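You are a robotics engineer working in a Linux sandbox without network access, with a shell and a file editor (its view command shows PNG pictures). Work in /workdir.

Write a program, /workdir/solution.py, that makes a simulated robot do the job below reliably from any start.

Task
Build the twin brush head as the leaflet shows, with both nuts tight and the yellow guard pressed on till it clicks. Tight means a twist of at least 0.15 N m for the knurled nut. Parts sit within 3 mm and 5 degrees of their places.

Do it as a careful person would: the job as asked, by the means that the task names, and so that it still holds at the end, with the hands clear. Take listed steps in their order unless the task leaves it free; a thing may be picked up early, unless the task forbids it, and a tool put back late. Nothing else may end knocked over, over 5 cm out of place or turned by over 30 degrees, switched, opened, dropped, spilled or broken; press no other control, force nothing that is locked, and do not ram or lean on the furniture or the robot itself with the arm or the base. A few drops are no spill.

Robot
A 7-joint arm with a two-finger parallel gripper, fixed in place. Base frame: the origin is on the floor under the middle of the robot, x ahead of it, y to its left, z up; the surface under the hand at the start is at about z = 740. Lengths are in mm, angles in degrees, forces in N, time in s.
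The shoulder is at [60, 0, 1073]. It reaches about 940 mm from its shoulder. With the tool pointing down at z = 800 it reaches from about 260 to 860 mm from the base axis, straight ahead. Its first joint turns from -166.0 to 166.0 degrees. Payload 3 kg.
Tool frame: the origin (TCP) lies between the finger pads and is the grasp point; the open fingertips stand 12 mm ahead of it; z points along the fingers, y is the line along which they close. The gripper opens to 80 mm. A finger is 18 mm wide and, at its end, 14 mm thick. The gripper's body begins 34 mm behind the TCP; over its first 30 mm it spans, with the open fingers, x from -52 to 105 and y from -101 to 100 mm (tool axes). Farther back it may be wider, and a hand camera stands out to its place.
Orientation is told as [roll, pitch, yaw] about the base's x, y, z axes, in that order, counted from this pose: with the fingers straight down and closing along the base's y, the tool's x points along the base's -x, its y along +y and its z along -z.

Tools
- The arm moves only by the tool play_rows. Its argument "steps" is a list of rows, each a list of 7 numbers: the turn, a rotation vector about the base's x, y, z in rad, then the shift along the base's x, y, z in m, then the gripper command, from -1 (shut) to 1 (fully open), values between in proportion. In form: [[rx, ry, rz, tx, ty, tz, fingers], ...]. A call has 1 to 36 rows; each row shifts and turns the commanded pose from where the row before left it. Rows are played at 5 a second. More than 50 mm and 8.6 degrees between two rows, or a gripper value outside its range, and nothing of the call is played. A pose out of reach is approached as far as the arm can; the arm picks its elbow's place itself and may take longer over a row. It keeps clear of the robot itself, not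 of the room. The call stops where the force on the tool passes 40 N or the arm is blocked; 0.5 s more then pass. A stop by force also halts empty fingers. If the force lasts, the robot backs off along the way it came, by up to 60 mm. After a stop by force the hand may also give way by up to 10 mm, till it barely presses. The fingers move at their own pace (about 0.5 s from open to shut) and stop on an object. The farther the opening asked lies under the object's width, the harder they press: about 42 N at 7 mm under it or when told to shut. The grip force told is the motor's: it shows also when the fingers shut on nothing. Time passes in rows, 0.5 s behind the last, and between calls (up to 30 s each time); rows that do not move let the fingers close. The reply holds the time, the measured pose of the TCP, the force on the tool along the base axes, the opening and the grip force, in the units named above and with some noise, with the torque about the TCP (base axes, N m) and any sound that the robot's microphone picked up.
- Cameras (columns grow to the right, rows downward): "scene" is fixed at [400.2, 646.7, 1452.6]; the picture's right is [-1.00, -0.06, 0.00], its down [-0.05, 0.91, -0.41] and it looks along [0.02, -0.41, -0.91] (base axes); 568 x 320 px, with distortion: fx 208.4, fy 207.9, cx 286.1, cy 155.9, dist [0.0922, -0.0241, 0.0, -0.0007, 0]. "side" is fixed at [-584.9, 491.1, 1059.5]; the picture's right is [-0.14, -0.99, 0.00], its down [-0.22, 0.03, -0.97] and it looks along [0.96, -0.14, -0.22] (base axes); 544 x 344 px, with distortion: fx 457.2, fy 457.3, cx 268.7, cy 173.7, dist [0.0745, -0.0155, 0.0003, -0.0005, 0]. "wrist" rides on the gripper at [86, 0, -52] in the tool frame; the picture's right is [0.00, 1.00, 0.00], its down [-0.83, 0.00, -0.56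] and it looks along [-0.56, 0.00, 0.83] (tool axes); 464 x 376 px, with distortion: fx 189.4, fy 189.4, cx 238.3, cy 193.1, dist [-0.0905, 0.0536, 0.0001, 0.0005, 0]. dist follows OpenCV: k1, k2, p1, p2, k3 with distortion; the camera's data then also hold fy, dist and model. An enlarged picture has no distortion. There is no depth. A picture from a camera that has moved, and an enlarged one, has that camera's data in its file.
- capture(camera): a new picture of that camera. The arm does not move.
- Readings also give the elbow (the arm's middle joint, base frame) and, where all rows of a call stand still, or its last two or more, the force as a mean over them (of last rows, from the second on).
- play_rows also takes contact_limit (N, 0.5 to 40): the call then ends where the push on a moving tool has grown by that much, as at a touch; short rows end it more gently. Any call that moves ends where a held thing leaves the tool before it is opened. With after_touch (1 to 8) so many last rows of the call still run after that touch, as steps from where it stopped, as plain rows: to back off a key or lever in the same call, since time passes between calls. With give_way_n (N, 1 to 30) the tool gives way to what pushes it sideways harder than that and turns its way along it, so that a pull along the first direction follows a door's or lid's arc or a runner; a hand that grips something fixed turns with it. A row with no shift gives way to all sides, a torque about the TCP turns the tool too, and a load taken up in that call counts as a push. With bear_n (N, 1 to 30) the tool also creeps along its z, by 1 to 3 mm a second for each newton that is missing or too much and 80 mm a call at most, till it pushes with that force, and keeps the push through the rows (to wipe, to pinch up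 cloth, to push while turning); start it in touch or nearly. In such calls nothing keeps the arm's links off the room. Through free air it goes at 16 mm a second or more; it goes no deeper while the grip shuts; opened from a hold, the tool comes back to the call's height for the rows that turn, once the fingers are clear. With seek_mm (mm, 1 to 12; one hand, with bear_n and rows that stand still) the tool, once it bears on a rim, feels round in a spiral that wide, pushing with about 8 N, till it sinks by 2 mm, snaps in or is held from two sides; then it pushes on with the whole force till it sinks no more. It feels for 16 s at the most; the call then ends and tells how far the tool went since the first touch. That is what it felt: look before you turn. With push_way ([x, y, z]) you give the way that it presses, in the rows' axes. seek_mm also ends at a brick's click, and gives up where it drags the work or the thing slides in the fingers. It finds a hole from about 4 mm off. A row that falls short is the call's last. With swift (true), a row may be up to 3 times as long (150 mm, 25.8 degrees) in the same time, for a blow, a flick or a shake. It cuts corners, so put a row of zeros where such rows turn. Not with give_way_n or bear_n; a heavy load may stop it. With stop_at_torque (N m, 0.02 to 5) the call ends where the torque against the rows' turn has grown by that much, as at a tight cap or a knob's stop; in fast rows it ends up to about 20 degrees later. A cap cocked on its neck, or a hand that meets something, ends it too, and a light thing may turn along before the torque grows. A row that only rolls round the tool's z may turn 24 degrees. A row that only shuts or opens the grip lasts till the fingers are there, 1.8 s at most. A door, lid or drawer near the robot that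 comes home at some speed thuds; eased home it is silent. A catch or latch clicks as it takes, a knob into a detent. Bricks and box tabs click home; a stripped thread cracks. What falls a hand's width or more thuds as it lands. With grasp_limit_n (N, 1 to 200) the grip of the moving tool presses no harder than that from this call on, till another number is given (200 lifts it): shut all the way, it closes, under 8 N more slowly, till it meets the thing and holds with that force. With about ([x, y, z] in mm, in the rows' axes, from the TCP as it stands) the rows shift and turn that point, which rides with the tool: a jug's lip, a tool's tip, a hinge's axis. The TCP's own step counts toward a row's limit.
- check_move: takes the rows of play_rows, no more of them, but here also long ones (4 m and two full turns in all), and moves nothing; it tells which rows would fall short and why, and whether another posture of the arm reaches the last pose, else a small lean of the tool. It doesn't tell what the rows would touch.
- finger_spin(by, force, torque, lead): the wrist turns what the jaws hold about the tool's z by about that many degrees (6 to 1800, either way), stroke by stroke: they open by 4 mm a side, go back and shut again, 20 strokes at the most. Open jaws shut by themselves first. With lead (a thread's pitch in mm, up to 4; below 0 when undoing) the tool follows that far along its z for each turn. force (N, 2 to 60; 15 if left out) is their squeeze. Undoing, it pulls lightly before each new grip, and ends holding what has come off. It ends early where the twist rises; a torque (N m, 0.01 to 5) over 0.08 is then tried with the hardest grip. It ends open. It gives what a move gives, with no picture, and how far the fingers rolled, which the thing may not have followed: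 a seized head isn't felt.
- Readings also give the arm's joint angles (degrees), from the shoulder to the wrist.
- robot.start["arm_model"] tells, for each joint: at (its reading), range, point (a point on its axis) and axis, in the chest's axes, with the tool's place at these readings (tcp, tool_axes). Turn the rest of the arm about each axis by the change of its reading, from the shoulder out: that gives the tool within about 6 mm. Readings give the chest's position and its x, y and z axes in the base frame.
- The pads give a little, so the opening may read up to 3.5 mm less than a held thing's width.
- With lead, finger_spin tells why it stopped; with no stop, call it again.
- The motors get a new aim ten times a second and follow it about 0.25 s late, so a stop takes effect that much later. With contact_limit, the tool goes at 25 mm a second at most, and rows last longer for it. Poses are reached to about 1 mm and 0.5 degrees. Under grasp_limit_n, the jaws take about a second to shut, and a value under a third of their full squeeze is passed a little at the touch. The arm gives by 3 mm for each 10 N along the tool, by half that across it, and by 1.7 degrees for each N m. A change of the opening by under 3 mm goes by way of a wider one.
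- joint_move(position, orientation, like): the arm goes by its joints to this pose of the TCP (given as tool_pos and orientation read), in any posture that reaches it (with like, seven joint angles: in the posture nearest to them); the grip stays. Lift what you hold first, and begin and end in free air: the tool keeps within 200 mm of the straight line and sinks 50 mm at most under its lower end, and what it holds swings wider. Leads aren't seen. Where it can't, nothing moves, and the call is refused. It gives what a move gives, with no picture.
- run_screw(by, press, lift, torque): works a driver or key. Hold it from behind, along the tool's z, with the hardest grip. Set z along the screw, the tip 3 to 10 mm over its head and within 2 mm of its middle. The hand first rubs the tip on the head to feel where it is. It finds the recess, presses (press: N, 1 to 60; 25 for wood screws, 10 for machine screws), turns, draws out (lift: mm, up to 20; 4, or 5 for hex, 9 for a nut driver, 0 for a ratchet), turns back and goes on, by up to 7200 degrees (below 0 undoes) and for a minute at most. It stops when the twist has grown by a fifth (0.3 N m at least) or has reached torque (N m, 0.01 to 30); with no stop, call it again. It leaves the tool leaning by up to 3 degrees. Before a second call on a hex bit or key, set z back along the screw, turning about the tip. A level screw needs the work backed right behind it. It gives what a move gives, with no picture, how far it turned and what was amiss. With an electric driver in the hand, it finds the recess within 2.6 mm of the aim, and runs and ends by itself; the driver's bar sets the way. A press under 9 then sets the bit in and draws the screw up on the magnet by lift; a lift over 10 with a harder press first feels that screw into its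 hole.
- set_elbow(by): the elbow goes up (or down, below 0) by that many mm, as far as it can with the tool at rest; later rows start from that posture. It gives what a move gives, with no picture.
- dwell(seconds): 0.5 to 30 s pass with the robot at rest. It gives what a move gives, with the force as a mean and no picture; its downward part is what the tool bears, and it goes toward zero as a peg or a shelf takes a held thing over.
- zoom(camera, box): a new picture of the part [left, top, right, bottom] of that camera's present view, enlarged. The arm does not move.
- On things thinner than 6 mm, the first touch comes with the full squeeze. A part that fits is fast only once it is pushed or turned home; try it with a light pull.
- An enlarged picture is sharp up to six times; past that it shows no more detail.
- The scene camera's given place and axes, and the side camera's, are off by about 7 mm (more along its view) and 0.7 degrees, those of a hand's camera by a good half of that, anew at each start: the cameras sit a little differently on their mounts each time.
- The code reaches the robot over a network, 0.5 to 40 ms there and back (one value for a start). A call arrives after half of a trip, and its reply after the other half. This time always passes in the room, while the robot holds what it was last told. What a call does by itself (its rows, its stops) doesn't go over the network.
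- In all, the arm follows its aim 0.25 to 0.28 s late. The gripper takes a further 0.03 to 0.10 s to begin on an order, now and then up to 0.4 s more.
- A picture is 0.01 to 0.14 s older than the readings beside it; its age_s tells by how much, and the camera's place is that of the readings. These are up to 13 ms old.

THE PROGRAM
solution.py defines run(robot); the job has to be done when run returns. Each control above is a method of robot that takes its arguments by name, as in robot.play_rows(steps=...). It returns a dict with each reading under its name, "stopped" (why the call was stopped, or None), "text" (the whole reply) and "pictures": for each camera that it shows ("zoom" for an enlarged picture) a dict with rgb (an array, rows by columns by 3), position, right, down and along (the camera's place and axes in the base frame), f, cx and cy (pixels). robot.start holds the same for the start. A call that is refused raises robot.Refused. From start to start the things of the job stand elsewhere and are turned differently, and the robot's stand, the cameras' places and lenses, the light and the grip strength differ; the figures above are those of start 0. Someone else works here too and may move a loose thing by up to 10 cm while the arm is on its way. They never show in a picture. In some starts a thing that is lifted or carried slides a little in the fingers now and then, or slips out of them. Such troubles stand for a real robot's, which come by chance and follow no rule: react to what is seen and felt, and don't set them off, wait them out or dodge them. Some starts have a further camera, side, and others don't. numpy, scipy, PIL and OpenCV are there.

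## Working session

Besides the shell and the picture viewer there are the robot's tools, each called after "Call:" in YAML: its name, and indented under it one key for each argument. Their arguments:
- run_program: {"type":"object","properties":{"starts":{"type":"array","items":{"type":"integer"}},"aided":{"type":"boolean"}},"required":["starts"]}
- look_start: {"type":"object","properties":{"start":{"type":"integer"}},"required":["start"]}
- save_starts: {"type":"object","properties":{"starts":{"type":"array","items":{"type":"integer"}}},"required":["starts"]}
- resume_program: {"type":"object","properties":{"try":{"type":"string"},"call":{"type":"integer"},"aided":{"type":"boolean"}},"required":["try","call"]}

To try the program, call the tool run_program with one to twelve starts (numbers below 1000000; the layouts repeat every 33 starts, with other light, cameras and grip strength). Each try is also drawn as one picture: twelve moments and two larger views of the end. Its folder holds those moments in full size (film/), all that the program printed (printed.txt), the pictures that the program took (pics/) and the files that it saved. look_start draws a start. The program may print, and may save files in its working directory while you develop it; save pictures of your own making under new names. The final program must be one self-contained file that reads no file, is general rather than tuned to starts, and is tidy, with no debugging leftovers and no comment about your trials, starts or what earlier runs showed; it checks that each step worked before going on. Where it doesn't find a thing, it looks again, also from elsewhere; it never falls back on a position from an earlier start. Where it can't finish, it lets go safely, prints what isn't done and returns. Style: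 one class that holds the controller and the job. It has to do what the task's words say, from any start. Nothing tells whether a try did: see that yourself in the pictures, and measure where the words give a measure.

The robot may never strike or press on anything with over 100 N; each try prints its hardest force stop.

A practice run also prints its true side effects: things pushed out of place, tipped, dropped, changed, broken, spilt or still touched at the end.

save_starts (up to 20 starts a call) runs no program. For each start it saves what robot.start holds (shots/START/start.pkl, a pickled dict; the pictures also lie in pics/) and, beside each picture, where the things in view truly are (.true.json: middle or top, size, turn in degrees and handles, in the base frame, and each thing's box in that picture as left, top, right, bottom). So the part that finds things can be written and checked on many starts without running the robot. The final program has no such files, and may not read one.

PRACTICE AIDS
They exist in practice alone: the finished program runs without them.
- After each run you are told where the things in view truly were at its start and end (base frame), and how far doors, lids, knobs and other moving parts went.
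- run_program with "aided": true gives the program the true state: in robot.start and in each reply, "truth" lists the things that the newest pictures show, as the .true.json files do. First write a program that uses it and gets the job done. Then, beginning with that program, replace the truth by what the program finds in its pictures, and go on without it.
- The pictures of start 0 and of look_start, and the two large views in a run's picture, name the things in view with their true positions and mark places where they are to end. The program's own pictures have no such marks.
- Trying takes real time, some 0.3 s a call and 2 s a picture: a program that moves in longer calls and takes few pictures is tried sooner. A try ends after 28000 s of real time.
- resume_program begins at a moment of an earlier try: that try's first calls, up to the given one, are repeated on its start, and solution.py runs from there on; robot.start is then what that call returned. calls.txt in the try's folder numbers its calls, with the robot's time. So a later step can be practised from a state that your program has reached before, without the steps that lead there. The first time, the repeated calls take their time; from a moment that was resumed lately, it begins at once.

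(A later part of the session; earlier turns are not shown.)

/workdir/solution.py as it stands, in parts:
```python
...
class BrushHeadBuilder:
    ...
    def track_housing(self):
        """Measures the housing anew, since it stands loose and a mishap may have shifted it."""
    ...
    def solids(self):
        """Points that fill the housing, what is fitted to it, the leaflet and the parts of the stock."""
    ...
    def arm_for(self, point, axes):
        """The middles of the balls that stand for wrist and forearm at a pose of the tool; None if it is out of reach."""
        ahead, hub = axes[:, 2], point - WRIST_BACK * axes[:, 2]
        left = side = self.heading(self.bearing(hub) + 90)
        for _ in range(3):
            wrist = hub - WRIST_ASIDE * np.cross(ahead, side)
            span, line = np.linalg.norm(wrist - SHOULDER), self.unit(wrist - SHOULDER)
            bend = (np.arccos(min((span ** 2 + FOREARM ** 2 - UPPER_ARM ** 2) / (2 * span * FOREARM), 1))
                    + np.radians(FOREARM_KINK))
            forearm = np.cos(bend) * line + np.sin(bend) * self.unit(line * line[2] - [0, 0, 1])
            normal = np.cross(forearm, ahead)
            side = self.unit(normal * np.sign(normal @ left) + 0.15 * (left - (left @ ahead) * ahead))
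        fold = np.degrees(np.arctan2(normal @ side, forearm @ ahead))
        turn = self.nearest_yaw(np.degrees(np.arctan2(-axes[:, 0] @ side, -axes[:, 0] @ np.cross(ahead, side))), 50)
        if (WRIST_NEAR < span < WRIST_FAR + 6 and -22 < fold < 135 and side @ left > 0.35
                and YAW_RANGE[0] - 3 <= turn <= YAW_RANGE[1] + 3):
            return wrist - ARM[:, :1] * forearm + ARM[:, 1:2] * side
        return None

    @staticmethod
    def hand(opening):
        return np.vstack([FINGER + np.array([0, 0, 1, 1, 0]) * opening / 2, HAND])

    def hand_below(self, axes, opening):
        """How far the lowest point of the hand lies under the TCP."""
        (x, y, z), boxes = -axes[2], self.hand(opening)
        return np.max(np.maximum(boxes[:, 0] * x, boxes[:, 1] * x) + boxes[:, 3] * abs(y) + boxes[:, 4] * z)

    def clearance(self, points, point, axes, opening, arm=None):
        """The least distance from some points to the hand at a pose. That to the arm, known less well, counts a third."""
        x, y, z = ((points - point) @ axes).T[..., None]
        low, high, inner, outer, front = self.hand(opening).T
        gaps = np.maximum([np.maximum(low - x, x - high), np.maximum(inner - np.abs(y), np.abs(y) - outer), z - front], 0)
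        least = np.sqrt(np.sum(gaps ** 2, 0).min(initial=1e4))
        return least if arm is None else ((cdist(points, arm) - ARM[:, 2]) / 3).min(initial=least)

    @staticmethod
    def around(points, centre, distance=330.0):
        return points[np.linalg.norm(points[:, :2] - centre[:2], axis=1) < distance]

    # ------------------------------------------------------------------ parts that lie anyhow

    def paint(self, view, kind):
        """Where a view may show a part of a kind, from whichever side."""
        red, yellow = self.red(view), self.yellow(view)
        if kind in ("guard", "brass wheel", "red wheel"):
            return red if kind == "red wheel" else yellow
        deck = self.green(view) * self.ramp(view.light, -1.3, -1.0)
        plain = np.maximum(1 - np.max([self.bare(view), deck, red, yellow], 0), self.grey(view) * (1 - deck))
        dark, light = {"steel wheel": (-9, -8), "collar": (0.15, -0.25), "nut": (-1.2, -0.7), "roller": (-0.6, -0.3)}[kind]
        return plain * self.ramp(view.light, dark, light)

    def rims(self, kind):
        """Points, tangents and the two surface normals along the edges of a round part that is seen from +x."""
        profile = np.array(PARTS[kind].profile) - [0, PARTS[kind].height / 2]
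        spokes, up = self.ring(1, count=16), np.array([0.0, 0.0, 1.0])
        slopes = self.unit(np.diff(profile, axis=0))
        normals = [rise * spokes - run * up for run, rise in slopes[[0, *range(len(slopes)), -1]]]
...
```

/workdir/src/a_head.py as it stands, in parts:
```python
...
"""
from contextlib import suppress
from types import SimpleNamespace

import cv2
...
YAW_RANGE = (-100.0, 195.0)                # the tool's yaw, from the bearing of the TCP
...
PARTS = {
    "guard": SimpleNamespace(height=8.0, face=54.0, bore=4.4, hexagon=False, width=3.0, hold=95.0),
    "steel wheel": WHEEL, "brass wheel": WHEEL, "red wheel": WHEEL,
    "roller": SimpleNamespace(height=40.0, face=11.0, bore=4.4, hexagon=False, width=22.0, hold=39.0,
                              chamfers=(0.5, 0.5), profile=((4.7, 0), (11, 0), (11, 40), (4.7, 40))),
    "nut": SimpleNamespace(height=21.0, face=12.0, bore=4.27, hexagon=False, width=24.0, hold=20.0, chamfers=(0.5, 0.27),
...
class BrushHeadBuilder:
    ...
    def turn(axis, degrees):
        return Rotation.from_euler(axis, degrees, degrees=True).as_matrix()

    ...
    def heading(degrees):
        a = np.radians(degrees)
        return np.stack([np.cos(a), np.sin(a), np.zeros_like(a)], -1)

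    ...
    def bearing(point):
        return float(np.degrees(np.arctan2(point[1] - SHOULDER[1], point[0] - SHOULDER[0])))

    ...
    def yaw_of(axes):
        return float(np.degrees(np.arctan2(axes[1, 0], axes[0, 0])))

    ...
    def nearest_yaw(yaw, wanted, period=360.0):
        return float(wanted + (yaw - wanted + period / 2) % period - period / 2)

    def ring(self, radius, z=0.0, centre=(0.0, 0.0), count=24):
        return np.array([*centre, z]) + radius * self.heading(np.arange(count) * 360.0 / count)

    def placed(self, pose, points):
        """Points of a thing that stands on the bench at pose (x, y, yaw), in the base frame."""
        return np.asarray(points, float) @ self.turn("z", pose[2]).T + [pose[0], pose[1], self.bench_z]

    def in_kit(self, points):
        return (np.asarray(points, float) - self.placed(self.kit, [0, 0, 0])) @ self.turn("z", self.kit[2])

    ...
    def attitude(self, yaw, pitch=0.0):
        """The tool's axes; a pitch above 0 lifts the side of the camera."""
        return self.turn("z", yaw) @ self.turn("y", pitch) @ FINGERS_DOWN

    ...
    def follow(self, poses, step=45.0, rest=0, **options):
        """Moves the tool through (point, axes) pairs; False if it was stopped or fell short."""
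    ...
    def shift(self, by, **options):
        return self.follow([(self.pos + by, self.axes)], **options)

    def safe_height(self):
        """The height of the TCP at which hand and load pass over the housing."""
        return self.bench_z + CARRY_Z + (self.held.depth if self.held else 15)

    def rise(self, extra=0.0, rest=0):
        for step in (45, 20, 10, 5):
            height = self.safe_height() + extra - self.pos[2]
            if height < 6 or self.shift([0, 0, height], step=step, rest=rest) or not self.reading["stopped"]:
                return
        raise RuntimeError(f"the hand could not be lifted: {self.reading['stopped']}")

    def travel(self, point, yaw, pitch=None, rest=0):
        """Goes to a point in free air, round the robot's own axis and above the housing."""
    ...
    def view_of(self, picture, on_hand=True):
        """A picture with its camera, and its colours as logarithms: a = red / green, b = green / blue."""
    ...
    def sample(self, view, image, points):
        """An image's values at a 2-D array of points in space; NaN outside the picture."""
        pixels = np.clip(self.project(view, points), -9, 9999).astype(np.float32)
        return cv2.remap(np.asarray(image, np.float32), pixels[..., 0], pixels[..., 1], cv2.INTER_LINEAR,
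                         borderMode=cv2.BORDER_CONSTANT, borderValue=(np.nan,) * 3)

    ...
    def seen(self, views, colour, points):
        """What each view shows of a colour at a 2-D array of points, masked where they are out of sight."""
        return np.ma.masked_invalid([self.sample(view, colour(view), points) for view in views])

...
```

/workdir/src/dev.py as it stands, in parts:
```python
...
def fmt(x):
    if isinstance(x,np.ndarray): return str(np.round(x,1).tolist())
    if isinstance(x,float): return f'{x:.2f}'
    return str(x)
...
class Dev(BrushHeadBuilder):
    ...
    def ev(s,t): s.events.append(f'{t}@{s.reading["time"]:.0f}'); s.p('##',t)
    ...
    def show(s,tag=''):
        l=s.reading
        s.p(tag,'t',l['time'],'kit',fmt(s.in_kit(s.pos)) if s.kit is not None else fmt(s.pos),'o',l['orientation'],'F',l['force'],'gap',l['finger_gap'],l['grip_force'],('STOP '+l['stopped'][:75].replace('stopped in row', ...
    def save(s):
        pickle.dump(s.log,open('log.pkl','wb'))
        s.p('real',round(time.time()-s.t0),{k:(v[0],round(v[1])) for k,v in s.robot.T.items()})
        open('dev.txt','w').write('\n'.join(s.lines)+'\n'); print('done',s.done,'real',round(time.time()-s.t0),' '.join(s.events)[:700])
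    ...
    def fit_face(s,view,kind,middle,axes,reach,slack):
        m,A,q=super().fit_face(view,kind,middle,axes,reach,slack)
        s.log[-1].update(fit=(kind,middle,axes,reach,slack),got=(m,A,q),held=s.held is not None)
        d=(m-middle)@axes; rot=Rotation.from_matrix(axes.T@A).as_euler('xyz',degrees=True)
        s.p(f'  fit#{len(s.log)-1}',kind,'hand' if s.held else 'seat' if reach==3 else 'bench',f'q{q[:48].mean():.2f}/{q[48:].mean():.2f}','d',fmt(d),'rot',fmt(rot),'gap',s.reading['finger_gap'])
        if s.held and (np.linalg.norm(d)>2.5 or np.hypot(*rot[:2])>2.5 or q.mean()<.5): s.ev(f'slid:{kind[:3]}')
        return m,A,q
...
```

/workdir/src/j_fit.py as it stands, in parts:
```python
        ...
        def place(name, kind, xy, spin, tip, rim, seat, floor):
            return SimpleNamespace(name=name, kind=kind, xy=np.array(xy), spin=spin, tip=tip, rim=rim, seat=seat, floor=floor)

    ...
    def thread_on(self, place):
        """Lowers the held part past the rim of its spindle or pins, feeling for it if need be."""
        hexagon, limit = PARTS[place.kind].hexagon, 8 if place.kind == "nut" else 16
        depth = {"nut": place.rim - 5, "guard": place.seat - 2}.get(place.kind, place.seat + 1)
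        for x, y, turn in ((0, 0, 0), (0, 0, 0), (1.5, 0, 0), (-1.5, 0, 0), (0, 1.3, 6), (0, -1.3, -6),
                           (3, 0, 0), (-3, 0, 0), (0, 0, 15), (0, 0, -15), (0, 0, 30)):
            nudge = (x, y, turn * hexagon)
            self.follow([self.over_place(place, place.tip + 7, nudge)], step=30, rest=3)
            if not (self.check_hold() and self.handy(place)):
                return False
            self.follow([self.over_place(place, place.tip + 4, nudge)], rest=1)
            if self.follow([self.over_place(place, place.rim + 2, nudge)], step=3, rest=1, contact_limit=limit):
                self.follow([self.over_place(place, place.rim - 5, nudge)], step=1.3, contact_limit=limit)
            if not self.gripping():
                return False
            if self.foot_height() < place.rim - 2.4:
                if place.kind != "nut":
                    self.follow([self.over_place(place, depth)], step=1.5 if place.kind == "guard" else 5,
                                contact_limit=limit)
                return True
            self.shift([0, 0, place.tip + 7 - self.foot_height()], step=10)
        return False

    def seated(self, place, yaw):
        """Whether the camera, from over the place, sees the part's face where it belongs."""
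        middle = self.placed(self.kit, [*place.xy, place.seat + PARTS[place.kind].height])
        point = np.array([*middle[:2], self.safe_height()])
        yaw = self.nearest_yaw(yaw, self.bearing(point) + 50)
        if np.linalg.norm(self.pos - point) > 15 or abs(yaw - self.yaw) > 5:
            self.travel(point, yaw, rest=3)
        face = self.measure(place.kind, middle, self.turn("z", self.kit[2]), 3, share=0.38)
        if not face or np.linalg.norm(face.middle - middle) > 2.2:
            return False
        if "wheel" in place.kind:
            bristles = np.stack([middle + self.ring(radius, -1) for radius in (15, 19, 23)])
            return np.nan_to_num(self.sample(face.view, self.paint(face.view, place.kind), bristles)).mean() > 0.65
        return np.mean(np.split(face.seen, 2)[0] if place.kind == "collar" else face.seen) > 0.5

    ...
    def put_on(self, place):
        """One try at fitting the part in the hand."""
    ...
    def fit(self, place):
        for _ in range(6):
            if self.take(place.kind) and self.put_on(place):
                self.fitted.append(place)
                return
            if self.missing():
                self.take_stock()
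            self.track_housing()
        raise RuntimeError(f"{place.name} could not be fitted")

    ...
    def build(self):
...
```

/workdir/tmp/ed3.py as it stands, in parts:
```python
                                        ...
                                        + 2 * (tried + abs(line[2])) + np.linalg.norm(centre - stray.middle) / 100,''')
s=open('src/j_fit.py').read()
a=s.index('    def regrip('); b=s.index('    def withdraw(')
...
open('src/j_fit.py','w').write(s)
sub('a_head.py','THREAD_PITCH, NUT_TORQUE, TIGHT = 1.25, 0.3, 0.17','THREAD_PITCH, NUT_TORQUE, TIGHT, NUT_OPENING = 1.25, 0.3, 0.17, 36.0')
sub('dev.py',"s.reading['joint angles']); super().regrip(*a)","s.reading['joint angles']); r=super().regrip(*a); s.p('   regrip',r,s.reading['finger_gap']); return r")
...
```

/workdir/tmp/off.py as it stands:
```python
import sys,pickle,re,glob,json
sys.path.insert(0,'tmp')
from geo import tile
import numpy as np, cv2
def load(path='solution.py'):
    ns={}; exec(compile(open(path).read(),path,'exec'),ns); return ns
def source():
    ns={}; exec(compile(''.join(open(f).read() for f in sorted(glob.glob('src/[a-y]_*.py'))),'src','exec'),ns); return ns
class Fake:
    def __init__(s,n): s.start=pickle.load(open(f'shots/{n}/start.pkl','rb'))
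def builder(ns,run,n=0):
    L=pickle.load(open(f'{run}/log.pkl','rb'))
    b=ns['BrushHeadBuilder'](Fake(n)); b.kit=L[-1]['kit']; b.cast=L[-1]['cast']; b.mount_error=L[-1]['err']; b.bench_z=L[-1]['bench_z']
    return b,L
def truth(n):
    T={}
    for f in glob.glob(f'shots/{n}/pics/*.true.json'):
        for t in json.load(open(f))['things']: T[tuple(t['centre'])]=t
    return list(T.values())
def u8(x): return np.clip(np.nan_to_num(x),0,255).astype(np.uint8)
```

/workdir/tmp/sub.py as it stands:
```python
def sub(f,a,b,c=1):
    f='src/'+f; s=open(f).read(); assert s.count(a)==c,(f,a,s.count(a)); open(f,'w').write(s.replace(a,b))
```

```bash
cd /workdir && sed -n '/== the steel wheel of layer 2/,/== the brass wheel of layer 3/p' runs/028_start9/dev.txt | cut -c1-190; sed -n '/== the brass wheel of layer 3/,/== the collar of layer 3/p' runs/031_start36/dev.txt | cut -c1-190; cat > tmp/yaws2.py <<'E'
import re,glob,numpy as np,collections
rows=[]
for f in sorted(glob.glob('runs/02[3-9]_*/dev.txt')+glob.glob('runs/03[0-3]_*/dev.txt')):
    for block in open(f).read().split('== ')[1:]:
        name=block.split('\n')[0]
        if 'layer' not in name: continue
        m=re.findall(r'fit#(\d+) .* seat q([\d.]+)/([\d.]+) d \[.*\] rot \[(.*), (.*), (.*)\]',block)
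        h=re.findall(r'fit#(\d+) .* hand q([\d.]+)/([\d.]+) d \[(.*), (.*), (.*)\] rot \[(.*), (.*), (.*)\]',block)
        if not m or not h: continue
        n,q0,q1,_,_,yaw=m[-1]; yaw=(float(yaw)+30)%60-30
        foot=re.findall(r'foot ([\d.]+)',block)[-1]
        if abs(yaw)>1.5 and ('wheel' in name or (float(q1)>.45 and abs(yaw)>2.5)): print(f.split('/')[1],name[4:],round(yaw,1),q1,'hand',len(h),h[-1][1:],foot,re.findall(r'## (\S+)',block)[-4:])
E
python3 tmp/yaws2.py
```

```text
== the steel wheel of layer 2 on the right
grasp steel wheel [68.3, 438.8, 0.0] r 439 turn 45 along 0.0 t 173.5
  fit#36 steel wheel bench q0.92/1.00 d [1.0, -0.5, 0.0] rot [0.0, 0.0, -19.0] gap 73.4
  fit#37 steel wheel hand q0.83/1.00 d [-0.5, -0.5, 0.7] rot [-0.4, 0.1, -18.7] gap 57.1
  release t 195.1 kit [24.1, -0.6, 109.7] o [0.0, 0.2, 153.9] F [2.5, -0.6, -2.0] gap 57.1 40.0 
   foot 94.32 elbow J3 -14.9
  fit#38 steel wheel seat q0.60/0.56 d [-0.3, -0.2, -0.0] rot [0.0, -0.0, -5.3] gap 64.8
== the brass wheel of layer 3 on the left
== the brass wheel of layer 3 on the left
grasp brass wheel [213.2, 404.3, 0.0] r 432 turn 70 along 0.0 t 375.3
  fit#52 brass wheel bench q1.00/1.00 d [0.5, 0.7, -0.0] rot [-0.0, 0.0, -14.1] gap 73.2
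  fit#53 brass wheel hand q1.00/1.00 d [0.4, 0.1, -0.1] rot [-0.4, -0.2, -13.8] gap 57.0
  release t 396.4 kit [-23.7, 0.2, 109.0] o [0.2, -0.2, -166.2] F [-0.3, -0.1, -1.0] gap 57.0 31.8 
   foot 92.81 elbow J3 -1.2
  fit#54 brass wheel seat q0.79/0.58 d [-0.3, -0.1, -0.0] rot [0.0, -0.0, 4.8] gap 64.7
== the collar of layer 3 on the right
023_start13 collar of layer 2 on the left 2.7 0.56 hand 1 ('0.81', '1.00', '0.2', '-0.3', '0.5', '-0.2', '-0.6', '-12.6') 95.10 []
023_start16 collar of layer 3 on the right -2.7 0.54 hand 1 ('0.96', '1.00', '0.6', '0.2', '0.1', '-0.1', '-0.1', '1.7') 94.37 []
023_start16 collar of layer 4 on the left 5.6 0.48 hand 1 ('0.81', '1.00', '0.5', '0.0', '-0.4', '0.0', '-0.2', '12.0') 93.38 []
025_start0 collar of layer 4 on the left 3.1 0.52 hand 1 ('0.79', '1.00', '0.2', '0.1', '0.2', '-0.1', '-0.4', '15.9') 93.86 []
025_start17 collar of layer 5 on the right 2.9 0.58 hand 1 ('0.81', '1.00', '0.5', '-0.3', '-0.4', '-0.2', '-0.0', '20.5') 99.42 ['STOP:', 'nograsp:col', 'survey', 'ex:col']
025_start19 collar of layer 5 on the right -3.6 0.62 hand 1 ('0.92', '1.00', '1.0', '0.7', '-0.2', '0.2', '-0.2', '9.7') 100.62 []
028_start9 steel wheel of layer 2 on the right -5.3 0.56 hand 1 ('0.83', '1.00', '-0.5', '-0.5', '0.7', '-0.4', '0.1', '-18.7') 94.32 []
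028_start9 collar of layer 4 on the left -25.6 0.46 hand 1 ('0.90', '1.00', '0.7', '-0.3', '0.1', '-0.2', '-0.2', '7.3') 94.53 []
028_start9 collar of layer 5 on the right 3.7 0.62 hand 2 ('0.92', '1.00', '-0.0', '0.3', '0.1', '0.0', '-0.1', '23.3') 98.97 []
030_start21 brass wheel of layer 3 on the left 1.7 0.58 hand 1 ('1.00', '1.00', '0.6', '-0.5', '-0.2', '-0.1', '-0.5', '-14.0') 95.10 []
030_start34 red wheel of layer 5 on the left -2.8 0.67 hand 1 ('1.00', '1.00', '0.6', '0.2', '0.2', '0.4', '-0.2', '10.5') 100.28 []
031_start36 brass wheel of layer 3 on the left 4.8 0.58 hand 1 ('1.00', '1.00', '0.4', '0.1', '-0.1', '-0.4', '-0.2', '-13.8') 92.81 []
031_start36 brass wheel of layer 4 on the right 2.3 0.54 hand 3 ('1.00', '1.00', '0.1', '-0.2', '0.3', '-0.0', '0.0', '4.2') 93.50 ['slid:bra', 'setdown:bra', 'ex:bra']
031_start53 collar of layer 5 on the right 4.8 0.56 hand 1 ('0.90', '1.00', '0.6', '-0.3', '0.1', '-0.2', '-0.3', '12.6') 98.74 []
033_start56 collar of layer 5 on the right 3.5 0.62 hand 1 ('0.90', '1.00', '0.8', '-0.4', '-0.2', '-0.1', '-0.1', '12.3') 100.63 []
033_start78 collar of layer 1 on the right -3.8 0.58 hand 1 ('0.90', '1.00', '0.7', '-0.5', '0.0', '0.0', '-0.0', '-7.2') 94.20 []
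```

```bash
cd /workdir && cat > tmp/topturn.py <<'E'
import sys,glob,re
sys.path.insert(0,'tmp')
from off import *
ns=source()
for run in sorted(glob.glob('runs/03[013]_start*')):
    b,L=builder(ns,run)
    txt=open(run+'/dev.txt').read()
    if 'red wheel of layer 6' not in txt: continue
    blocks=txt.split('== ')[1:]
    idx=[]
    for bl in blocks[11:]:
        for n,kind,what in re.findall(r'fit#(\d+) (.*) (seat|hand) q',bl): idx.append((int(n),bl.split('\n')[0][4:].replace('left ','l').replace('right ','r')[:4]+what[0]))
    idx=[i for i in idx if i[1]!='red h']
    ang=np.arange(0,360,0.5); out=[]; ref=None
    for n,tag in idx:
        e=L[n]; b.kit=e['kit']; v=b.view_of(e['pic'])
        c=b.placed(b.kit,[24.5,0,42.7+84-2])
        pts=np.stack([c+r*b.heading(ang) for r in np.arange(23,27.1,0.5)])
        red=np.nan_to_num(b.sample(v,b.red(v),pts)).mean(0)
        p=b.sample(v,v.light,pts).mean(0); ok=(cv2.blur(red[None],(15,1))[0]>0.6)&np.isfinite(p)
        p=np.nan_to_num(p); p=np.clip(p-cv2.blur(p[None],(21,1))[0],-.3,.3)*ok
        if ref is None: ref=p; continue
        sh=np.arange(-20,21)
        cc=[(np.roll(ref,s)*p).sum()/np.sqrt((np.roll(ref,s)**2*(p!=0)).sum()*(p**2*(np.roll(ref,s)!=0)).sum()+1e-9) for s in sh]
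        if ok.sum()>80 and max(cc)>0.4: out.append(f'{tag}:{sh[np.argmax(cc)]/2:+.1f}')
    print(run[5:].replace('start',''),' '.join(out))
E
python3 tmp/topturn.py
```

```text
030_21 rnuts:+0.0 guarh:-0.5 guars:+0.0
030_33 rnuth:+0.5 guars:-2.0
030_34 rnuts:+1.0 guarh:-0.5 guars:-0.5
030_36 
030_37 rnuth:+0.0 rnuts:+0.0 guarh:+0.0 guarh:-0.5 guars:-0.5
030_39 rnuth:+0.5 rnuts:+0.5 guarh:-0.5 guars:-1.5
030_40 rnuts:+0.0 rrolh:+0.0 guarh:+0.0 guarh:-0.5 guarh:-0.5 guarh:+0.5 guarh:+0.0 guarh:+0.5 guarh:+0.0 guars:+1.0
030_41 rnuts:+0.0 guarh:+0.5 guars:+1.0
030_43 rnuth:-0.5
030_44 rnuth:+0.5 rnuts:-0.5 guarh:-1.0 guars:-0.5
030_47 rnuth:+0.5 rnuts:+0.0 guarh:+0.0 guars:-1.0
030_49 rnuth:-0.5 rnuts:+0.5
031_35 rnuts:+0.0 guarh:+0.0 guars:+0.5
031_36 rnuts:+0.0 guarh:-0.5 guars:-0.5
031_38 rnuts:+0.0
031_42 rnuts:+0.0 guarh:+0.0
031_43 rnuth:+0.0 rnuth:+0.0 rnuts:+0.0 guarh:-0.5 guars:-0.5
031_45 rnuts:-0.5
031_46 rnuts:+0.5 guarh:+1.0
031_48 rnuth:+0.0 rnuts:+0.5 guarh:-0.5 guars:-1.0
031_50 rnuth:+0.0 rnuts:+0.0 guarh:+0.0 guars:-0.5
031_51 rnuth:+0.5 rnuts:+0.0 rrolh:-6.0 guarh:+0.0 guars:-0.5
031_52 guarh:-1.0 guars:-0.5
031_53 rnuth:+0.0 rnuts:+0.0 guarh:-0.5 guars:-0.5
033_54 rnuts:+0.0 guarh:-1.5 guars:-0.5
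033_55 rnuth:+0.5 rnuts:+0.0 guarh:-0.5
033_56 rnuth:+0.0 rnuts:+0.0 guarh:-1.0 guars:+0.0
033_57 rnuts:+0.0 guarh:+0.0
033_58 rnuts:+0.5 guarh:+0.5 guars:+0.5
033_66 rnuts:+0.0 guarh:+0.0
033_67 rnuts:+0.0 guarh:+0.0 guarh:-0.5 guars:+0.0
033_70 rnuts:+0.0 guarh:-0.5 guars:+0.0
033_73 guarh:+1.0 guarh:+0.5
033_74 rnuth:+0.5 rnuts:+0.0 guarh:+0.0 guars:+0.0
033_77 rnuth:+0.5 rnuts:+0.0 guarh:-1.0 guars:+0.0
033_78 rnuts:+0.0 rrolh:+1.0 guarh:-0.5 guars:-0.5
```

```bash
cd /workdir && cat > tmp/seatyaw.py <<'E'
import sys,glob,re
sys.path.insert(0,'tmp')
from off import *
from PIL import Image
ns=source(); b=ns['BrushHeadBuilder'](Fake(0))
run,x,y,top,yaw=sys.argv[1],*map(float,sys.argv[2:6])
for f in sorted(glob.glob(run+'/pics/*_zoom.json')):
    d=json.load(open(f)); m=np.array([x,y,top])
    A=np.array([d['right'],d['down'],d['along']]); l=A@(m-d['position'])
    d['rgb']=np.array(Image.open(f[:-4]+'png').convert('RGB')); h,w=d['rgb'].shape[:2]
    px=np.array([d['cx'],d['cy']])+d['f']*l[:2]/l[2]
    if l[2]<=0 or d['f']<700 or np.linalg.norm(px-[w/2,h/2])*l[2]/d['f']>6: continue
    v=b.view_of(d); mm,ax,g=b.fit_face(v,'red wheel',m,b.turn('z',yaw),6,np.array([.3,.3,.3]))
    print(f[-13:-10],np.round(mm-m,1),'yaw',round((b.yaw_of(ax)-yaw+30)%60-30,1),g[:48].mean().round(2),g[48:].mean().round(2))
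E
python3 tmp/seatyaw.py runs/034_start347 434.6 491.8 866.7 -45; echo; python3 tmp/seatyaw.py runs/035_start51155 605 90.5 810.7 -90
```

```text
387 [-2.3  1.9 -0. ] yaw 19.4 0.44 0.33
426 [-1.9  2.2  0. ] yaw 5.4 0.52 0.48
437 [ 6.3 -1.2 -0. ] yaw -0.9 0.52 0.52
439 [-1.8  2.1 -0.1] yaw 1.8 0.52 0.38
508 [-2.2  4.5 -0.1] yaw 2.0 0.9 0.65

165 [-4.1 -1.8 -0. ] yaw 7.5 0.71 0.52
```

```bash
cd /workdir && cp solution.py tmp/final_034.py && cp -r src tmp/src_034 && python3 -c "
import json; d=json.load(open('shots/0/pics/000_wrist.true.json')); print(d.keys(), d['things'][0])"; cat tmp/sub.py
cat > tmp/ed1.py <<'E'
import sys; sys.path.insert(0,'tmp')
from sub import sub
sub('j_fit.py','''        """Whether the camera, from over the place, sees the part's face where it belongs."""''',
'''        """The part's face, if the camera, from over the place, sees it where it belongs."""''')
sub('j_fit.py','''            return False
        if "wheel" in place.kind:
            bristles = np.stack([middle + self.ring(radius, -1) for radius in (15, 19, 23)])
            return np.nan_to_num(self.sample(face.view, self.paint(face.view, place.kind), bristles)).mean() > 0.65
        return np.mean(np.split(face.seen, 2)[0] if place.kind == "collar" else face.seen) > 0.5
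''','''            return None
        if "wheel" in place.kind:
            bristles = np.stack([middle + self.ring(radius, -1) for radius in (15, 19, 23)])
            there = np.nan_to_num(self.sample(face.view, self.paint(face.view, place.kind), bristles)).mean() > 0.65
        else:
            there = np.mean(np.split(face.seen, 2)[0] if place.kind == "collar" else face.seen) > 0.5
        return face if there else None

    def plan_roll(self, place):
        """The tool's place, yaw and pitch that lay the side of one open finger on a seated part's rim, or None."""
        middle, radius = self.placed(self.kit, [*place.xy, place.seat + 10]), PARTS[place.kind].width / 2
        obstacles, plans = self.around(np.vstack([self.solids(), self.litter]), middle, 250), []
        for yaw in self.bearing(middle) + np.arange(*YAW_RANGE, 15):
            for pitch, side in product((-8, -16, -24), (-1, 1)):
                axes = self.attitude(yaw, pitch)
                point = middle - radius * self.heading(yaw) - axes @ [-9, side * 47, 12]
                arm = self.arm_for(point, axes)
                if arm is not None and self.arm_for(np.r_[point[:2], self.safe_height() + 20], axes) is not None:
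                    gap = min(self.clearance(obstacles, point - back * self.heading(yaw), axes, 80, arm) for back in (0, 5))
                    if gap > 2:
                        plans.append((-min(gap, 10) - pitch / 20, point, yaw, pitch))
        return min(plans, key=lambda plan: plan[0])[1:] if plans else None

    def roll(self, place, degrees):
        """Turns a seated part within the play of its bore, by stroking its rim with a finger."""
        plan = self.plan_roll(place)
        if plan is None:
            return
        point, yaw, pitch = plan
        inward, axes, self.grip = self.heading(yaw), self.attitude(yaw, pitch), 1.0
        stroke = np.radians(degrees) * PARTS[place.kind].width / 2 * self.heading(yaw - 90)
        self.travel([*(point - 5 * inward)[:2], self.safe_height() + 20], yaw, pitch, rest=2)
        if self.follow([(point - 5 * inward, axes)], step=4, rest=2, contact_limit=6):
            self.follow([(point + 4 * inward, axes)], step=0.3, contact_limit=2.5)
            self.shift(stroke + 0.4 * inward, step=0.5, rest=2)
            self.shift(-5 * inward, step=2, rest=1)
        self.rise(20)

    def true_up(self, place):
        """Checks that the flats of a hex bore lie along those of its spindle, and turns the part if they do not."""
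        yaw = self.yaw
        for side in range(6):
            face = self.seated(place, yaw + 60 * (side % 2))
            twist = self.nearest_yaw(self.yaw_of(face.axes) - self.kit[2], 0, 60) if face else np.inf
            if abs(twist) < 10 and np.split(face.seen, 2)[1].mean() > 0.45:
                if abs(twist) < 3:
                    return
                self.roll(place, -twist)
''')
sub('j_fit.py','''self.put_on(place):
                self.fitted.append(place)''','''self.put_on(place):
                if PARTS[place.kind].hexagon:
                    self.true_up(place)
                self.fitted.append(place)''')
sub('a_head.py','from contextlib import suppress\n','from contextlib import suppress\nfrom itertools import product\n')
E
python3 tmp/ed1.py
cat > tmp/askew.py <<'E'
class Askew(Dev):
    def places(s): return super().places()[:12]
    def fitting_yaw(s,place): return super().fitting_yaw(place)+(6 if (len(s.fitted)//2+len(s.fitted))%2 else -6)
    def true_twist(s,place):
        r=s.robot.capture(camera='wrist'); T=r.get('truth') or []
        T=T['things'] if isinstance(T,dict) else T
        m=s.placed(s.kit,[*place.xy,place.seat+7])
        for t in T:
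            if np.linalg.norm(np.array(t['centre'])-m)<4:
                k=[k for k in t if 'turn' in k or 'yaw' in k][0]
                return round(s.nearest_yaw(t[k]-s.kit[2],0,60),1)
    def seated(s,place,yaw):
        f=super().seated(place,yaw)
        s.p('   TW',place.kind,len(s.fitted),'true',s.true_twist(place),'meas',f and (round(s.nearest_yaw(s.yaw_of(f.axes)-s.kit[2],0,60),1),f.seen[48:].mean().round(2)),'yaw',round(s.yaw-s.kit[2]))
        return f
    def plan_roll(s,place):
        t=time.process_time(); r=super().plan_roll(place)
        s.p('   plan_roll',r and (fmt(s.in_kit(r[0])),round(r[1]-s.kit[2]),r[2]),'cpu',round(time.process_time()-t,1)); return r
    def roll(s,place,deg):
        s.ev('roll'); s.verbose=True; super().roll(place,deg); s.verbose=False
    verbose=False
    def play(s,rows,**o):
        r=super().play(rows,**o)
        if s.verbose and r: s.show('   step')
        return r
def run(robot):
    b=Askew(robot)
    try: b.build(); b.track_housing()
    finally: b.save()
E
bash mk.sh tmp/askew.py; awk 'length>126' src/[a-y]_*.py
cat > tmp/planroll.py <<'E'
import sys,time; sys.path.insert(0,'tmp')
from off import *
ns=source()
for run in ('runs/033_start55','runs/033_start74','runs/031_start36'):
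    b,L=builder(ns,run); st=[e['state'] for e in L if 'state' in e][0]
    for k,v in st.items(): setattr(b,k,v)
    P=b.places(); out=[]
    for i in range(12):
        b.fitted=P[:i]; t=time.time(); r=b.plan_roll(P[i]); out.append(r and (round(b.nearest_yaw(r[1]-b.kit[2],0)),r[2]))
    print(run,out,round(time.time()-t,1))
E
python3 tmp/planroll.py
```

```text
dict_keys(['time_s', 'things']) {'name': 'steel wire wheel', 'centre': [23.0, 580.0, 747.0], 'size': [57.0, 58.0, 14.0], 'yaw': -136.0, 'tilt': 0, 'foot_top_z': [740.0, 754.0]}
def sub(f,a,b,c=1):
    f='src/'+f; s=open(f).read(); assert s.count(a)==c,(f,a,s.count(a)); open(f,'w').write(s.replace(a,b))
runs/033_start55 [(45, -16), (130, -24), (60, -24), (115, -16), (15, -8), (145, -24), (30, -16), (85, -8), (15, -8), (130, -8), (-75, -8), (55, -8)] 3.8
runs/033_start74 [(56, -16), (-158, -24), (-94, -24), (112, -16), (26, -8), (172, -24), (71, -16), (97, -8), (26, -8), (-68, -8), (131, -8), (67, -8)] 3.5
runs/031_start36 [(4, -16), (-135, -24), (34, -24), (120, -16), (-26, -8), (120, -24), (19, -16), (90, -8), (-26, -8), (-135, -8), (79, -8), (60, -8)] 1.5
```

Call:
run_program:
  starts: [9,5,30,3]
  aided: true

```text
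start 9: the program ran to its end; ended at 885 s after 478 calls; force stops 0; side effects: none; picture: runs/036_start9/film.png
truly, at the start (base frame, mm): steel wire wheel middle [211.0, 409.0, 747.0], turned -145.0 degrees; spacer collar middle [323.0, 447.0, 747.0], turned -13.0 degrees; steel wire wheel middle [68.0, 439.0, 747.0], turned 115.0 degrees; spacer collar middle [365.0, 137.0, 747.0], turned -147.0 degrees; brass wire wheel middle [143.0, 548.0, 747.0], turned 39.0 degrees; spacer collar middle [609.0, 313.0, 747.0], turned 31.0 degrees; brass wire wheel middle [354.0, 633.0, 747.0], turned 33.0 degrees; spacer collar middle [637.0, 69.0, 747.0], turned -106.0 degrees; red nylon wheel middle [259.0, 589.0, 747.0], turned 48.0 degrees; spacer collar middle [351.0, 279.0, 747.0], turned 95.0 degrees; red nylon wheel middle [255.0, 300.0, 747.0], turned 56.0 degrees; spacer collar middle [506.0, 222.0, 747.0], turned 1.0 degrees; guide roller middle [789.0, 280.0, 760.0], turned 35.0 degrees; guide roller middle [492.0, 47.0, 760.0], turned -158.0 degrees; knurled nut middle [766.0, 230.0, 750.0], turned 151.0 degrees; knurled nut middle [370.0, 200.0, 750.0], turned 136.0 degrees
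truly, at the end (base frame, mm): steel wire wheel middle [400.0, 385.0, 790.0], turned -108.0 degrees; spacer collar middle [400.0, 385.0, 804.0], turned 137.0 degrees; steel wire wheel middle [434.0, 351.0, 804.0], turned 134.0 degrees; spacer collar middle [434.0, 350.0, 846.0], turned -106.0 degrees; brass wire wheel middle [435.0, 351.0, 832.0], turned 75.0 degrees; spacer collar middle [400.0, 385.0, 832.0], turned -102.0 degrees; brass wire wheel middle [400.0, 385.0, 818.0], turned 75.0 degrees; spacer collar middle [400.0, 385.0, 860.0], turned -105.0 degrees; red nylon wheel middle [435.0, 351.0, 860.0], turned 73.0 degrees; spacer collar middle [435.0, 350.0, 790.0], turned 135.0 degrees; red nylon wheel middle [400.0, 385.0, 846.0], turned 135.0 degrees; spacer collar middle [434.0, 351.0, 818.0], turned 135.0 degrees; guide roller middle [789.0, 280.0, 760.0], turned 35.0 degrees; guide roller middle [492.0, 47.0, 760.0], turned -158.0 degrees; knurled nut middle [766.0, 230.0, 750.0], turned 151.0 degrees; knurled nut middle [370.0, 200.0, 750.0], turned 136.0 degrees
done 12 real 1068 roll@118 roll@226 roll@251 roll@304 roll@409 roll@477 roll@503 roll@530 roll@556 roll@583 roll@608 roll@656 roll@718 roll@738 roll@787 roll@842

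start 5: the program ran to its end; ended at 732 s after 437 calls; force stops 0; side effects: none; picture: runs/036_start5/film.png
truly, at the start (base frame, mm): steel wire wheel middle [653.0, 319.0, 747.0], turned -77.0 degrees; spacer collar middle [752.0, 193.0, 747.0], turned 134.0 degrees; steel wire wheel middle [456.0, 332.0, 747.0], turned 127.0 degrees; spacer collar middle [441.0, 220.0, 747.0], turned 158.0 degrees; brass wire wheel middle [469.0, 430.0, 747.0], turned -59.0 degrees; spacer collar middle [429.0, -134.0, 747.0], turned -110.0 degrees; brass wire wheel middle [637.0, 456.0, 747.0], turned -121.0 degrees; spacer collar middle [587.0, -121.0, 747.0], turned -111.0 degrees; red nylon wheel middle [565.0, 278.0, 747.0], turned -177.0 degrees; spacer collar middle [492.0, -216.0, 747.0], turned 86.0 degrees; red nylon wheel middle [437.0, 130.0, 747.0], turned 63.0 degrees; spacer collar middle [504.0, 45.0, 747.0], turned -5.0 degrees; guide roller middle [453.0, -35.0, 760.0], turned -145.0 degrees; guide roller middle [527.0, -46.0, 760.0], turned -122.0 degrees; knurled nut middle [662.0, -162.0, 750.0], turned 168.0 degrees; knurled nut middle [743.0, -115.0, 750.0], turned 151.0 degrees
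truly, at the end (base frame, mm): steel wire wheel middle [605.0, 139.0, 790.0], turned -29.0 degrees; spacer collar middle [605.0, 140.0, 804.0], turned -92.0 degrees; steel wire wheel middle [605.0, 91.0, 804.0], turned 148.0 degrees; spacer collar middle [605.0, 91.0, 818.0], turned 148.0 degrees; brass wire wheel middle [605.0, 90.0, 832.0], turned -30.0 degrees; spacer collar middle [605.0, 90.0, 846.0], turned -30.0 degrees; brass wire wheel middle [605.0, 139.0, 818.0], turned -92.0 degrees; spacer collar middle [605.0, 139.0, 832.0], turned -28.0 degrees; red nylon wheel middle [605.0, 139.0, 846.0], turned -32.0 degrees; spacer collar middle [605.0, 139.0, 860.0], turned 151.0 degrees; red nylon wheel middle [605.0, 90.0, 860.0], turned 147.0 degrees; spacer collar middle [605.0, 91.0, 790.0], turned 89.0 degrees; guide roller middle [453.0, -35.0, 760.0], turned -145.0 degrees; guide roller middle [527.0, -46.0, 760.0], turned -122.0 degrees; knurled nut middle [662.0, -162.0, 750.0], turned 168.0 degrees; knurled nut middle [743.0, -115.0, 750.0], turned 151.0 degrees
done 12 real 920 roll@112 roll@270 roll@358 roll@382 roll@431 roll@489 roll@546 roll@566 roll@620 roll@642 roll@691

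start 30: the program ran to its end; ended at 1186 s after 679 calls; force stops 0; side effects: none; picture: runs/036_start30/film.png
truly, at the start (base frame, mm): steel wire wheel middle [604.0, -163.0, 747.0], turned -111.0 degrees; spacer collar middle [482.0, -373.0, 747.0], turned -77.0 degrees; steel wire wheel middle [809.0, -92.0, 747.0], turned 105.0 degrees; spacer collar middle [701.0, -496.0, 747.0], turned 133.0 degrees; brass wire wheel middle [816.0, -295.0, 747.0], turned -58.0 degrees; spacer collar middle [511.0, -418.0, 747.0], turned 142.0 degrees; brass wire wheel middle [661.0, -97.0, 747.0], turned -148.0 degrees; spacer collar middle [777.0, -177.0, 747.0], turned -153.0 degrees; red nylon wheel middle [525.0, -271.0, 747.0], turned -44.0 degrees; spacer collar middle [730.0, -407.0, 747.0], turned -86.0 degrees; red nylon wheel middle [879.0, -229.0, 747.0], turned 154.0 degrees; spacer collar middle [498.0, -208.0, 747.0], turned -96.0 degrees; guide roller middle [411.0, -412.0, 760.0], turned 86.0 degrees; guide roller middle [461.0, -436.0, 760.0], turned 72.0 degrees; knurled nut middle [551.0, -511.0, 750.0], turned -146.0 degrees; knurled nut middle [478.0, -644.0, 750.0], turned -117.0 degrees
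truly, at the end (base frame, mm): steel wire wheel middle [668.0, -330.0, 790.0], turned -75.0 degrees; spacer collar middle [633.0, -364.0, 818.0], turned 105.0 degrees; steel wire wheel middle [633.0, -364.0, 804.0], turned 105.0 degrees; spacer collar middle [668.0, -330.0, 860.0], turned -15.0 degrees; brass wire wheel middle [668.0, -329.0, 818.0], turned -138.0 degrees; spacer collar middle [667.0, -329.0, 804.0], turned 165.0 degrees; brass wire wheel middle [633.0, -364.0, 832.0], turned -134.0 degrees; spacer collar middle [633.0, -364.0, 846.0], turned -133.0 degrees; red nylon wheel middle [668.0, -330.0, 846.0], turned -16.0 degrees; spacer collar middle [633.0, -364.0, 790.0], turned 165.0 degrees; red nylon wheel middle [633.0, -364.0, 860.0], turned -16.0 degrees; spacer collar middle [668.0, -330.0, 832.0], turned -15.0 degrees; guide roller middle [411.0, -412.0, 760.0], turned 86.0 degrees; guide roller middle [461.0, -436.0, 760.0], turned 72.0 degrees; knurled nut middle [551.0, -511.0, 750.0], turned -146.0 degrees; knurled nut middle [478.0, -644.0, 750.0], turned -117.0 degrees
done 12 real 1478 ex:-@100 ex:-@119 ex:-@135 ex:-@152 ex:-@172 ex:-@191 ex:red@208 rescue:red@208 setdown:red@230 ex:red@267 rescue:col@267 setdown:col@289 ex:col@329 rescue:bra@329 setdown:bra@352 ex:bra@388 nograsp:ste@402 survey@435 ex:ste@466 roll@523 roll@595 roll@706 roll@814 roll@866 roll@923 roll@996 roll@1016 roll@1065 roll@1144

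start 3: the program ran to its end; ended at 1217 s after 614 calls; force stops 0; side effects: none; picture: runs/036_start3/film.png
truly, at the start (base frame, mm): steel wire wheel middle [179.0, 551.0, 747.0], turned 159.0 degrees; spacer collar middle [363.0, 283.0, 747.0], turned -7.0 degrees; steel wire wheel middle [73.0, 477.0, 747.0], turned 102.0 degrees; spacer collar middle [317.0, 318.0, 747.0], turned 132.0 degrees; brass wire wheel middle [212.0, 404.0, 747.0], turned 125.0 degrees; spacer collar middle [744.0, 432.0, 747.0], turned 140.0 degrees; brass wire wheel middle [86.0, 631.0, 747.0], turned -58.0 degrees; spacer collar middle [373.0, 331.0, 747.0], turned 57.0 degrees; red nylon wheel middle [99.0, 349.0, 747.0], turned -118.0 degrees; spacer collar middle [424.0, 309.0, 747.0], turned 116.0 degrees; red nylon wheel middle [341.0, 658.0, 747.0], turned -163.0 degrees; spacer collar middle [478.0, 623.0, 747.0], turned -125.0 degrees; guide roller middle [427.0, 599.0, 760.0], turned -119.0 degrees; guide roller middle [553.0, 599.0, 760.0], turned 71.0 degrees; knurled nut middle [633.0, 658.0, 750.0], turned 168.0 degrees; knurled nut middle [438.0, 359.0, 750.0], turned -44.0 degrees
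truly, at the end (base frame, mm): steel wire wheel middle [360.0, 505.0, 790.0], turned -122.0 degrees; spacer collar middle [409.0, 505.0, 846.0], turned 61.0 degrees; steel wire wheel middle [409.0, 505.0, 804.0], turned 180.0 degrees; spacer collar middle [361.0, 505.0, 804.0], turned -120.0 degrees; brass wire wheel middle [361.0, 505.0, 818.0], turned 174.0 degrees; spacer collar middle [361.0, 505.0, 832.0], turned -119.0 degrees; brass wire wheel middle [410.0, 505.0, 832.0], turned 0.0 degrees; spacer collar middle [410.0, 505.0, 790.0], turned 117.0 degrees; red nylon wheel middle [410.0, 505.0, 860.0], turned -60.0 degrees; spacer collar middle [409.0, 505.0, 818.0], turned -120.0 degrees; red nylon wheel middle [361.0, 505.0, 846.0], turned -118.0 degrees; spacer collar middle [360.0, 505.0, 860.0], turned 180.0 degrees; guide roller middle [427.0, 599.0, 760.0], turned -119.0 degrees; guide roller middle [553.0, 599.0, 760.0], turned 71.0 degrees; knurled nut middle [633.0, 658.0, 750.0], turned 168.0 degrees; knurled nut middle [438.0, 359.0, 750.0], turned -44.0 degrees
done 12 real 1471 rescue:col@69 setdown:col@106 ex:col@139 roll@171 slid:col@235 slid:col@250 setdown:col@251 ex:col@282 roll@365 roll@430 roll@488 roll@522 roll@555 roll@588 roll@620 roll@653 roll@706 roll@785 roll@809 roll@869 roll@897 roll@927 roll@955 roll@985 slid:col@1042 roll@1065 roll@1115 roll@1170
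```

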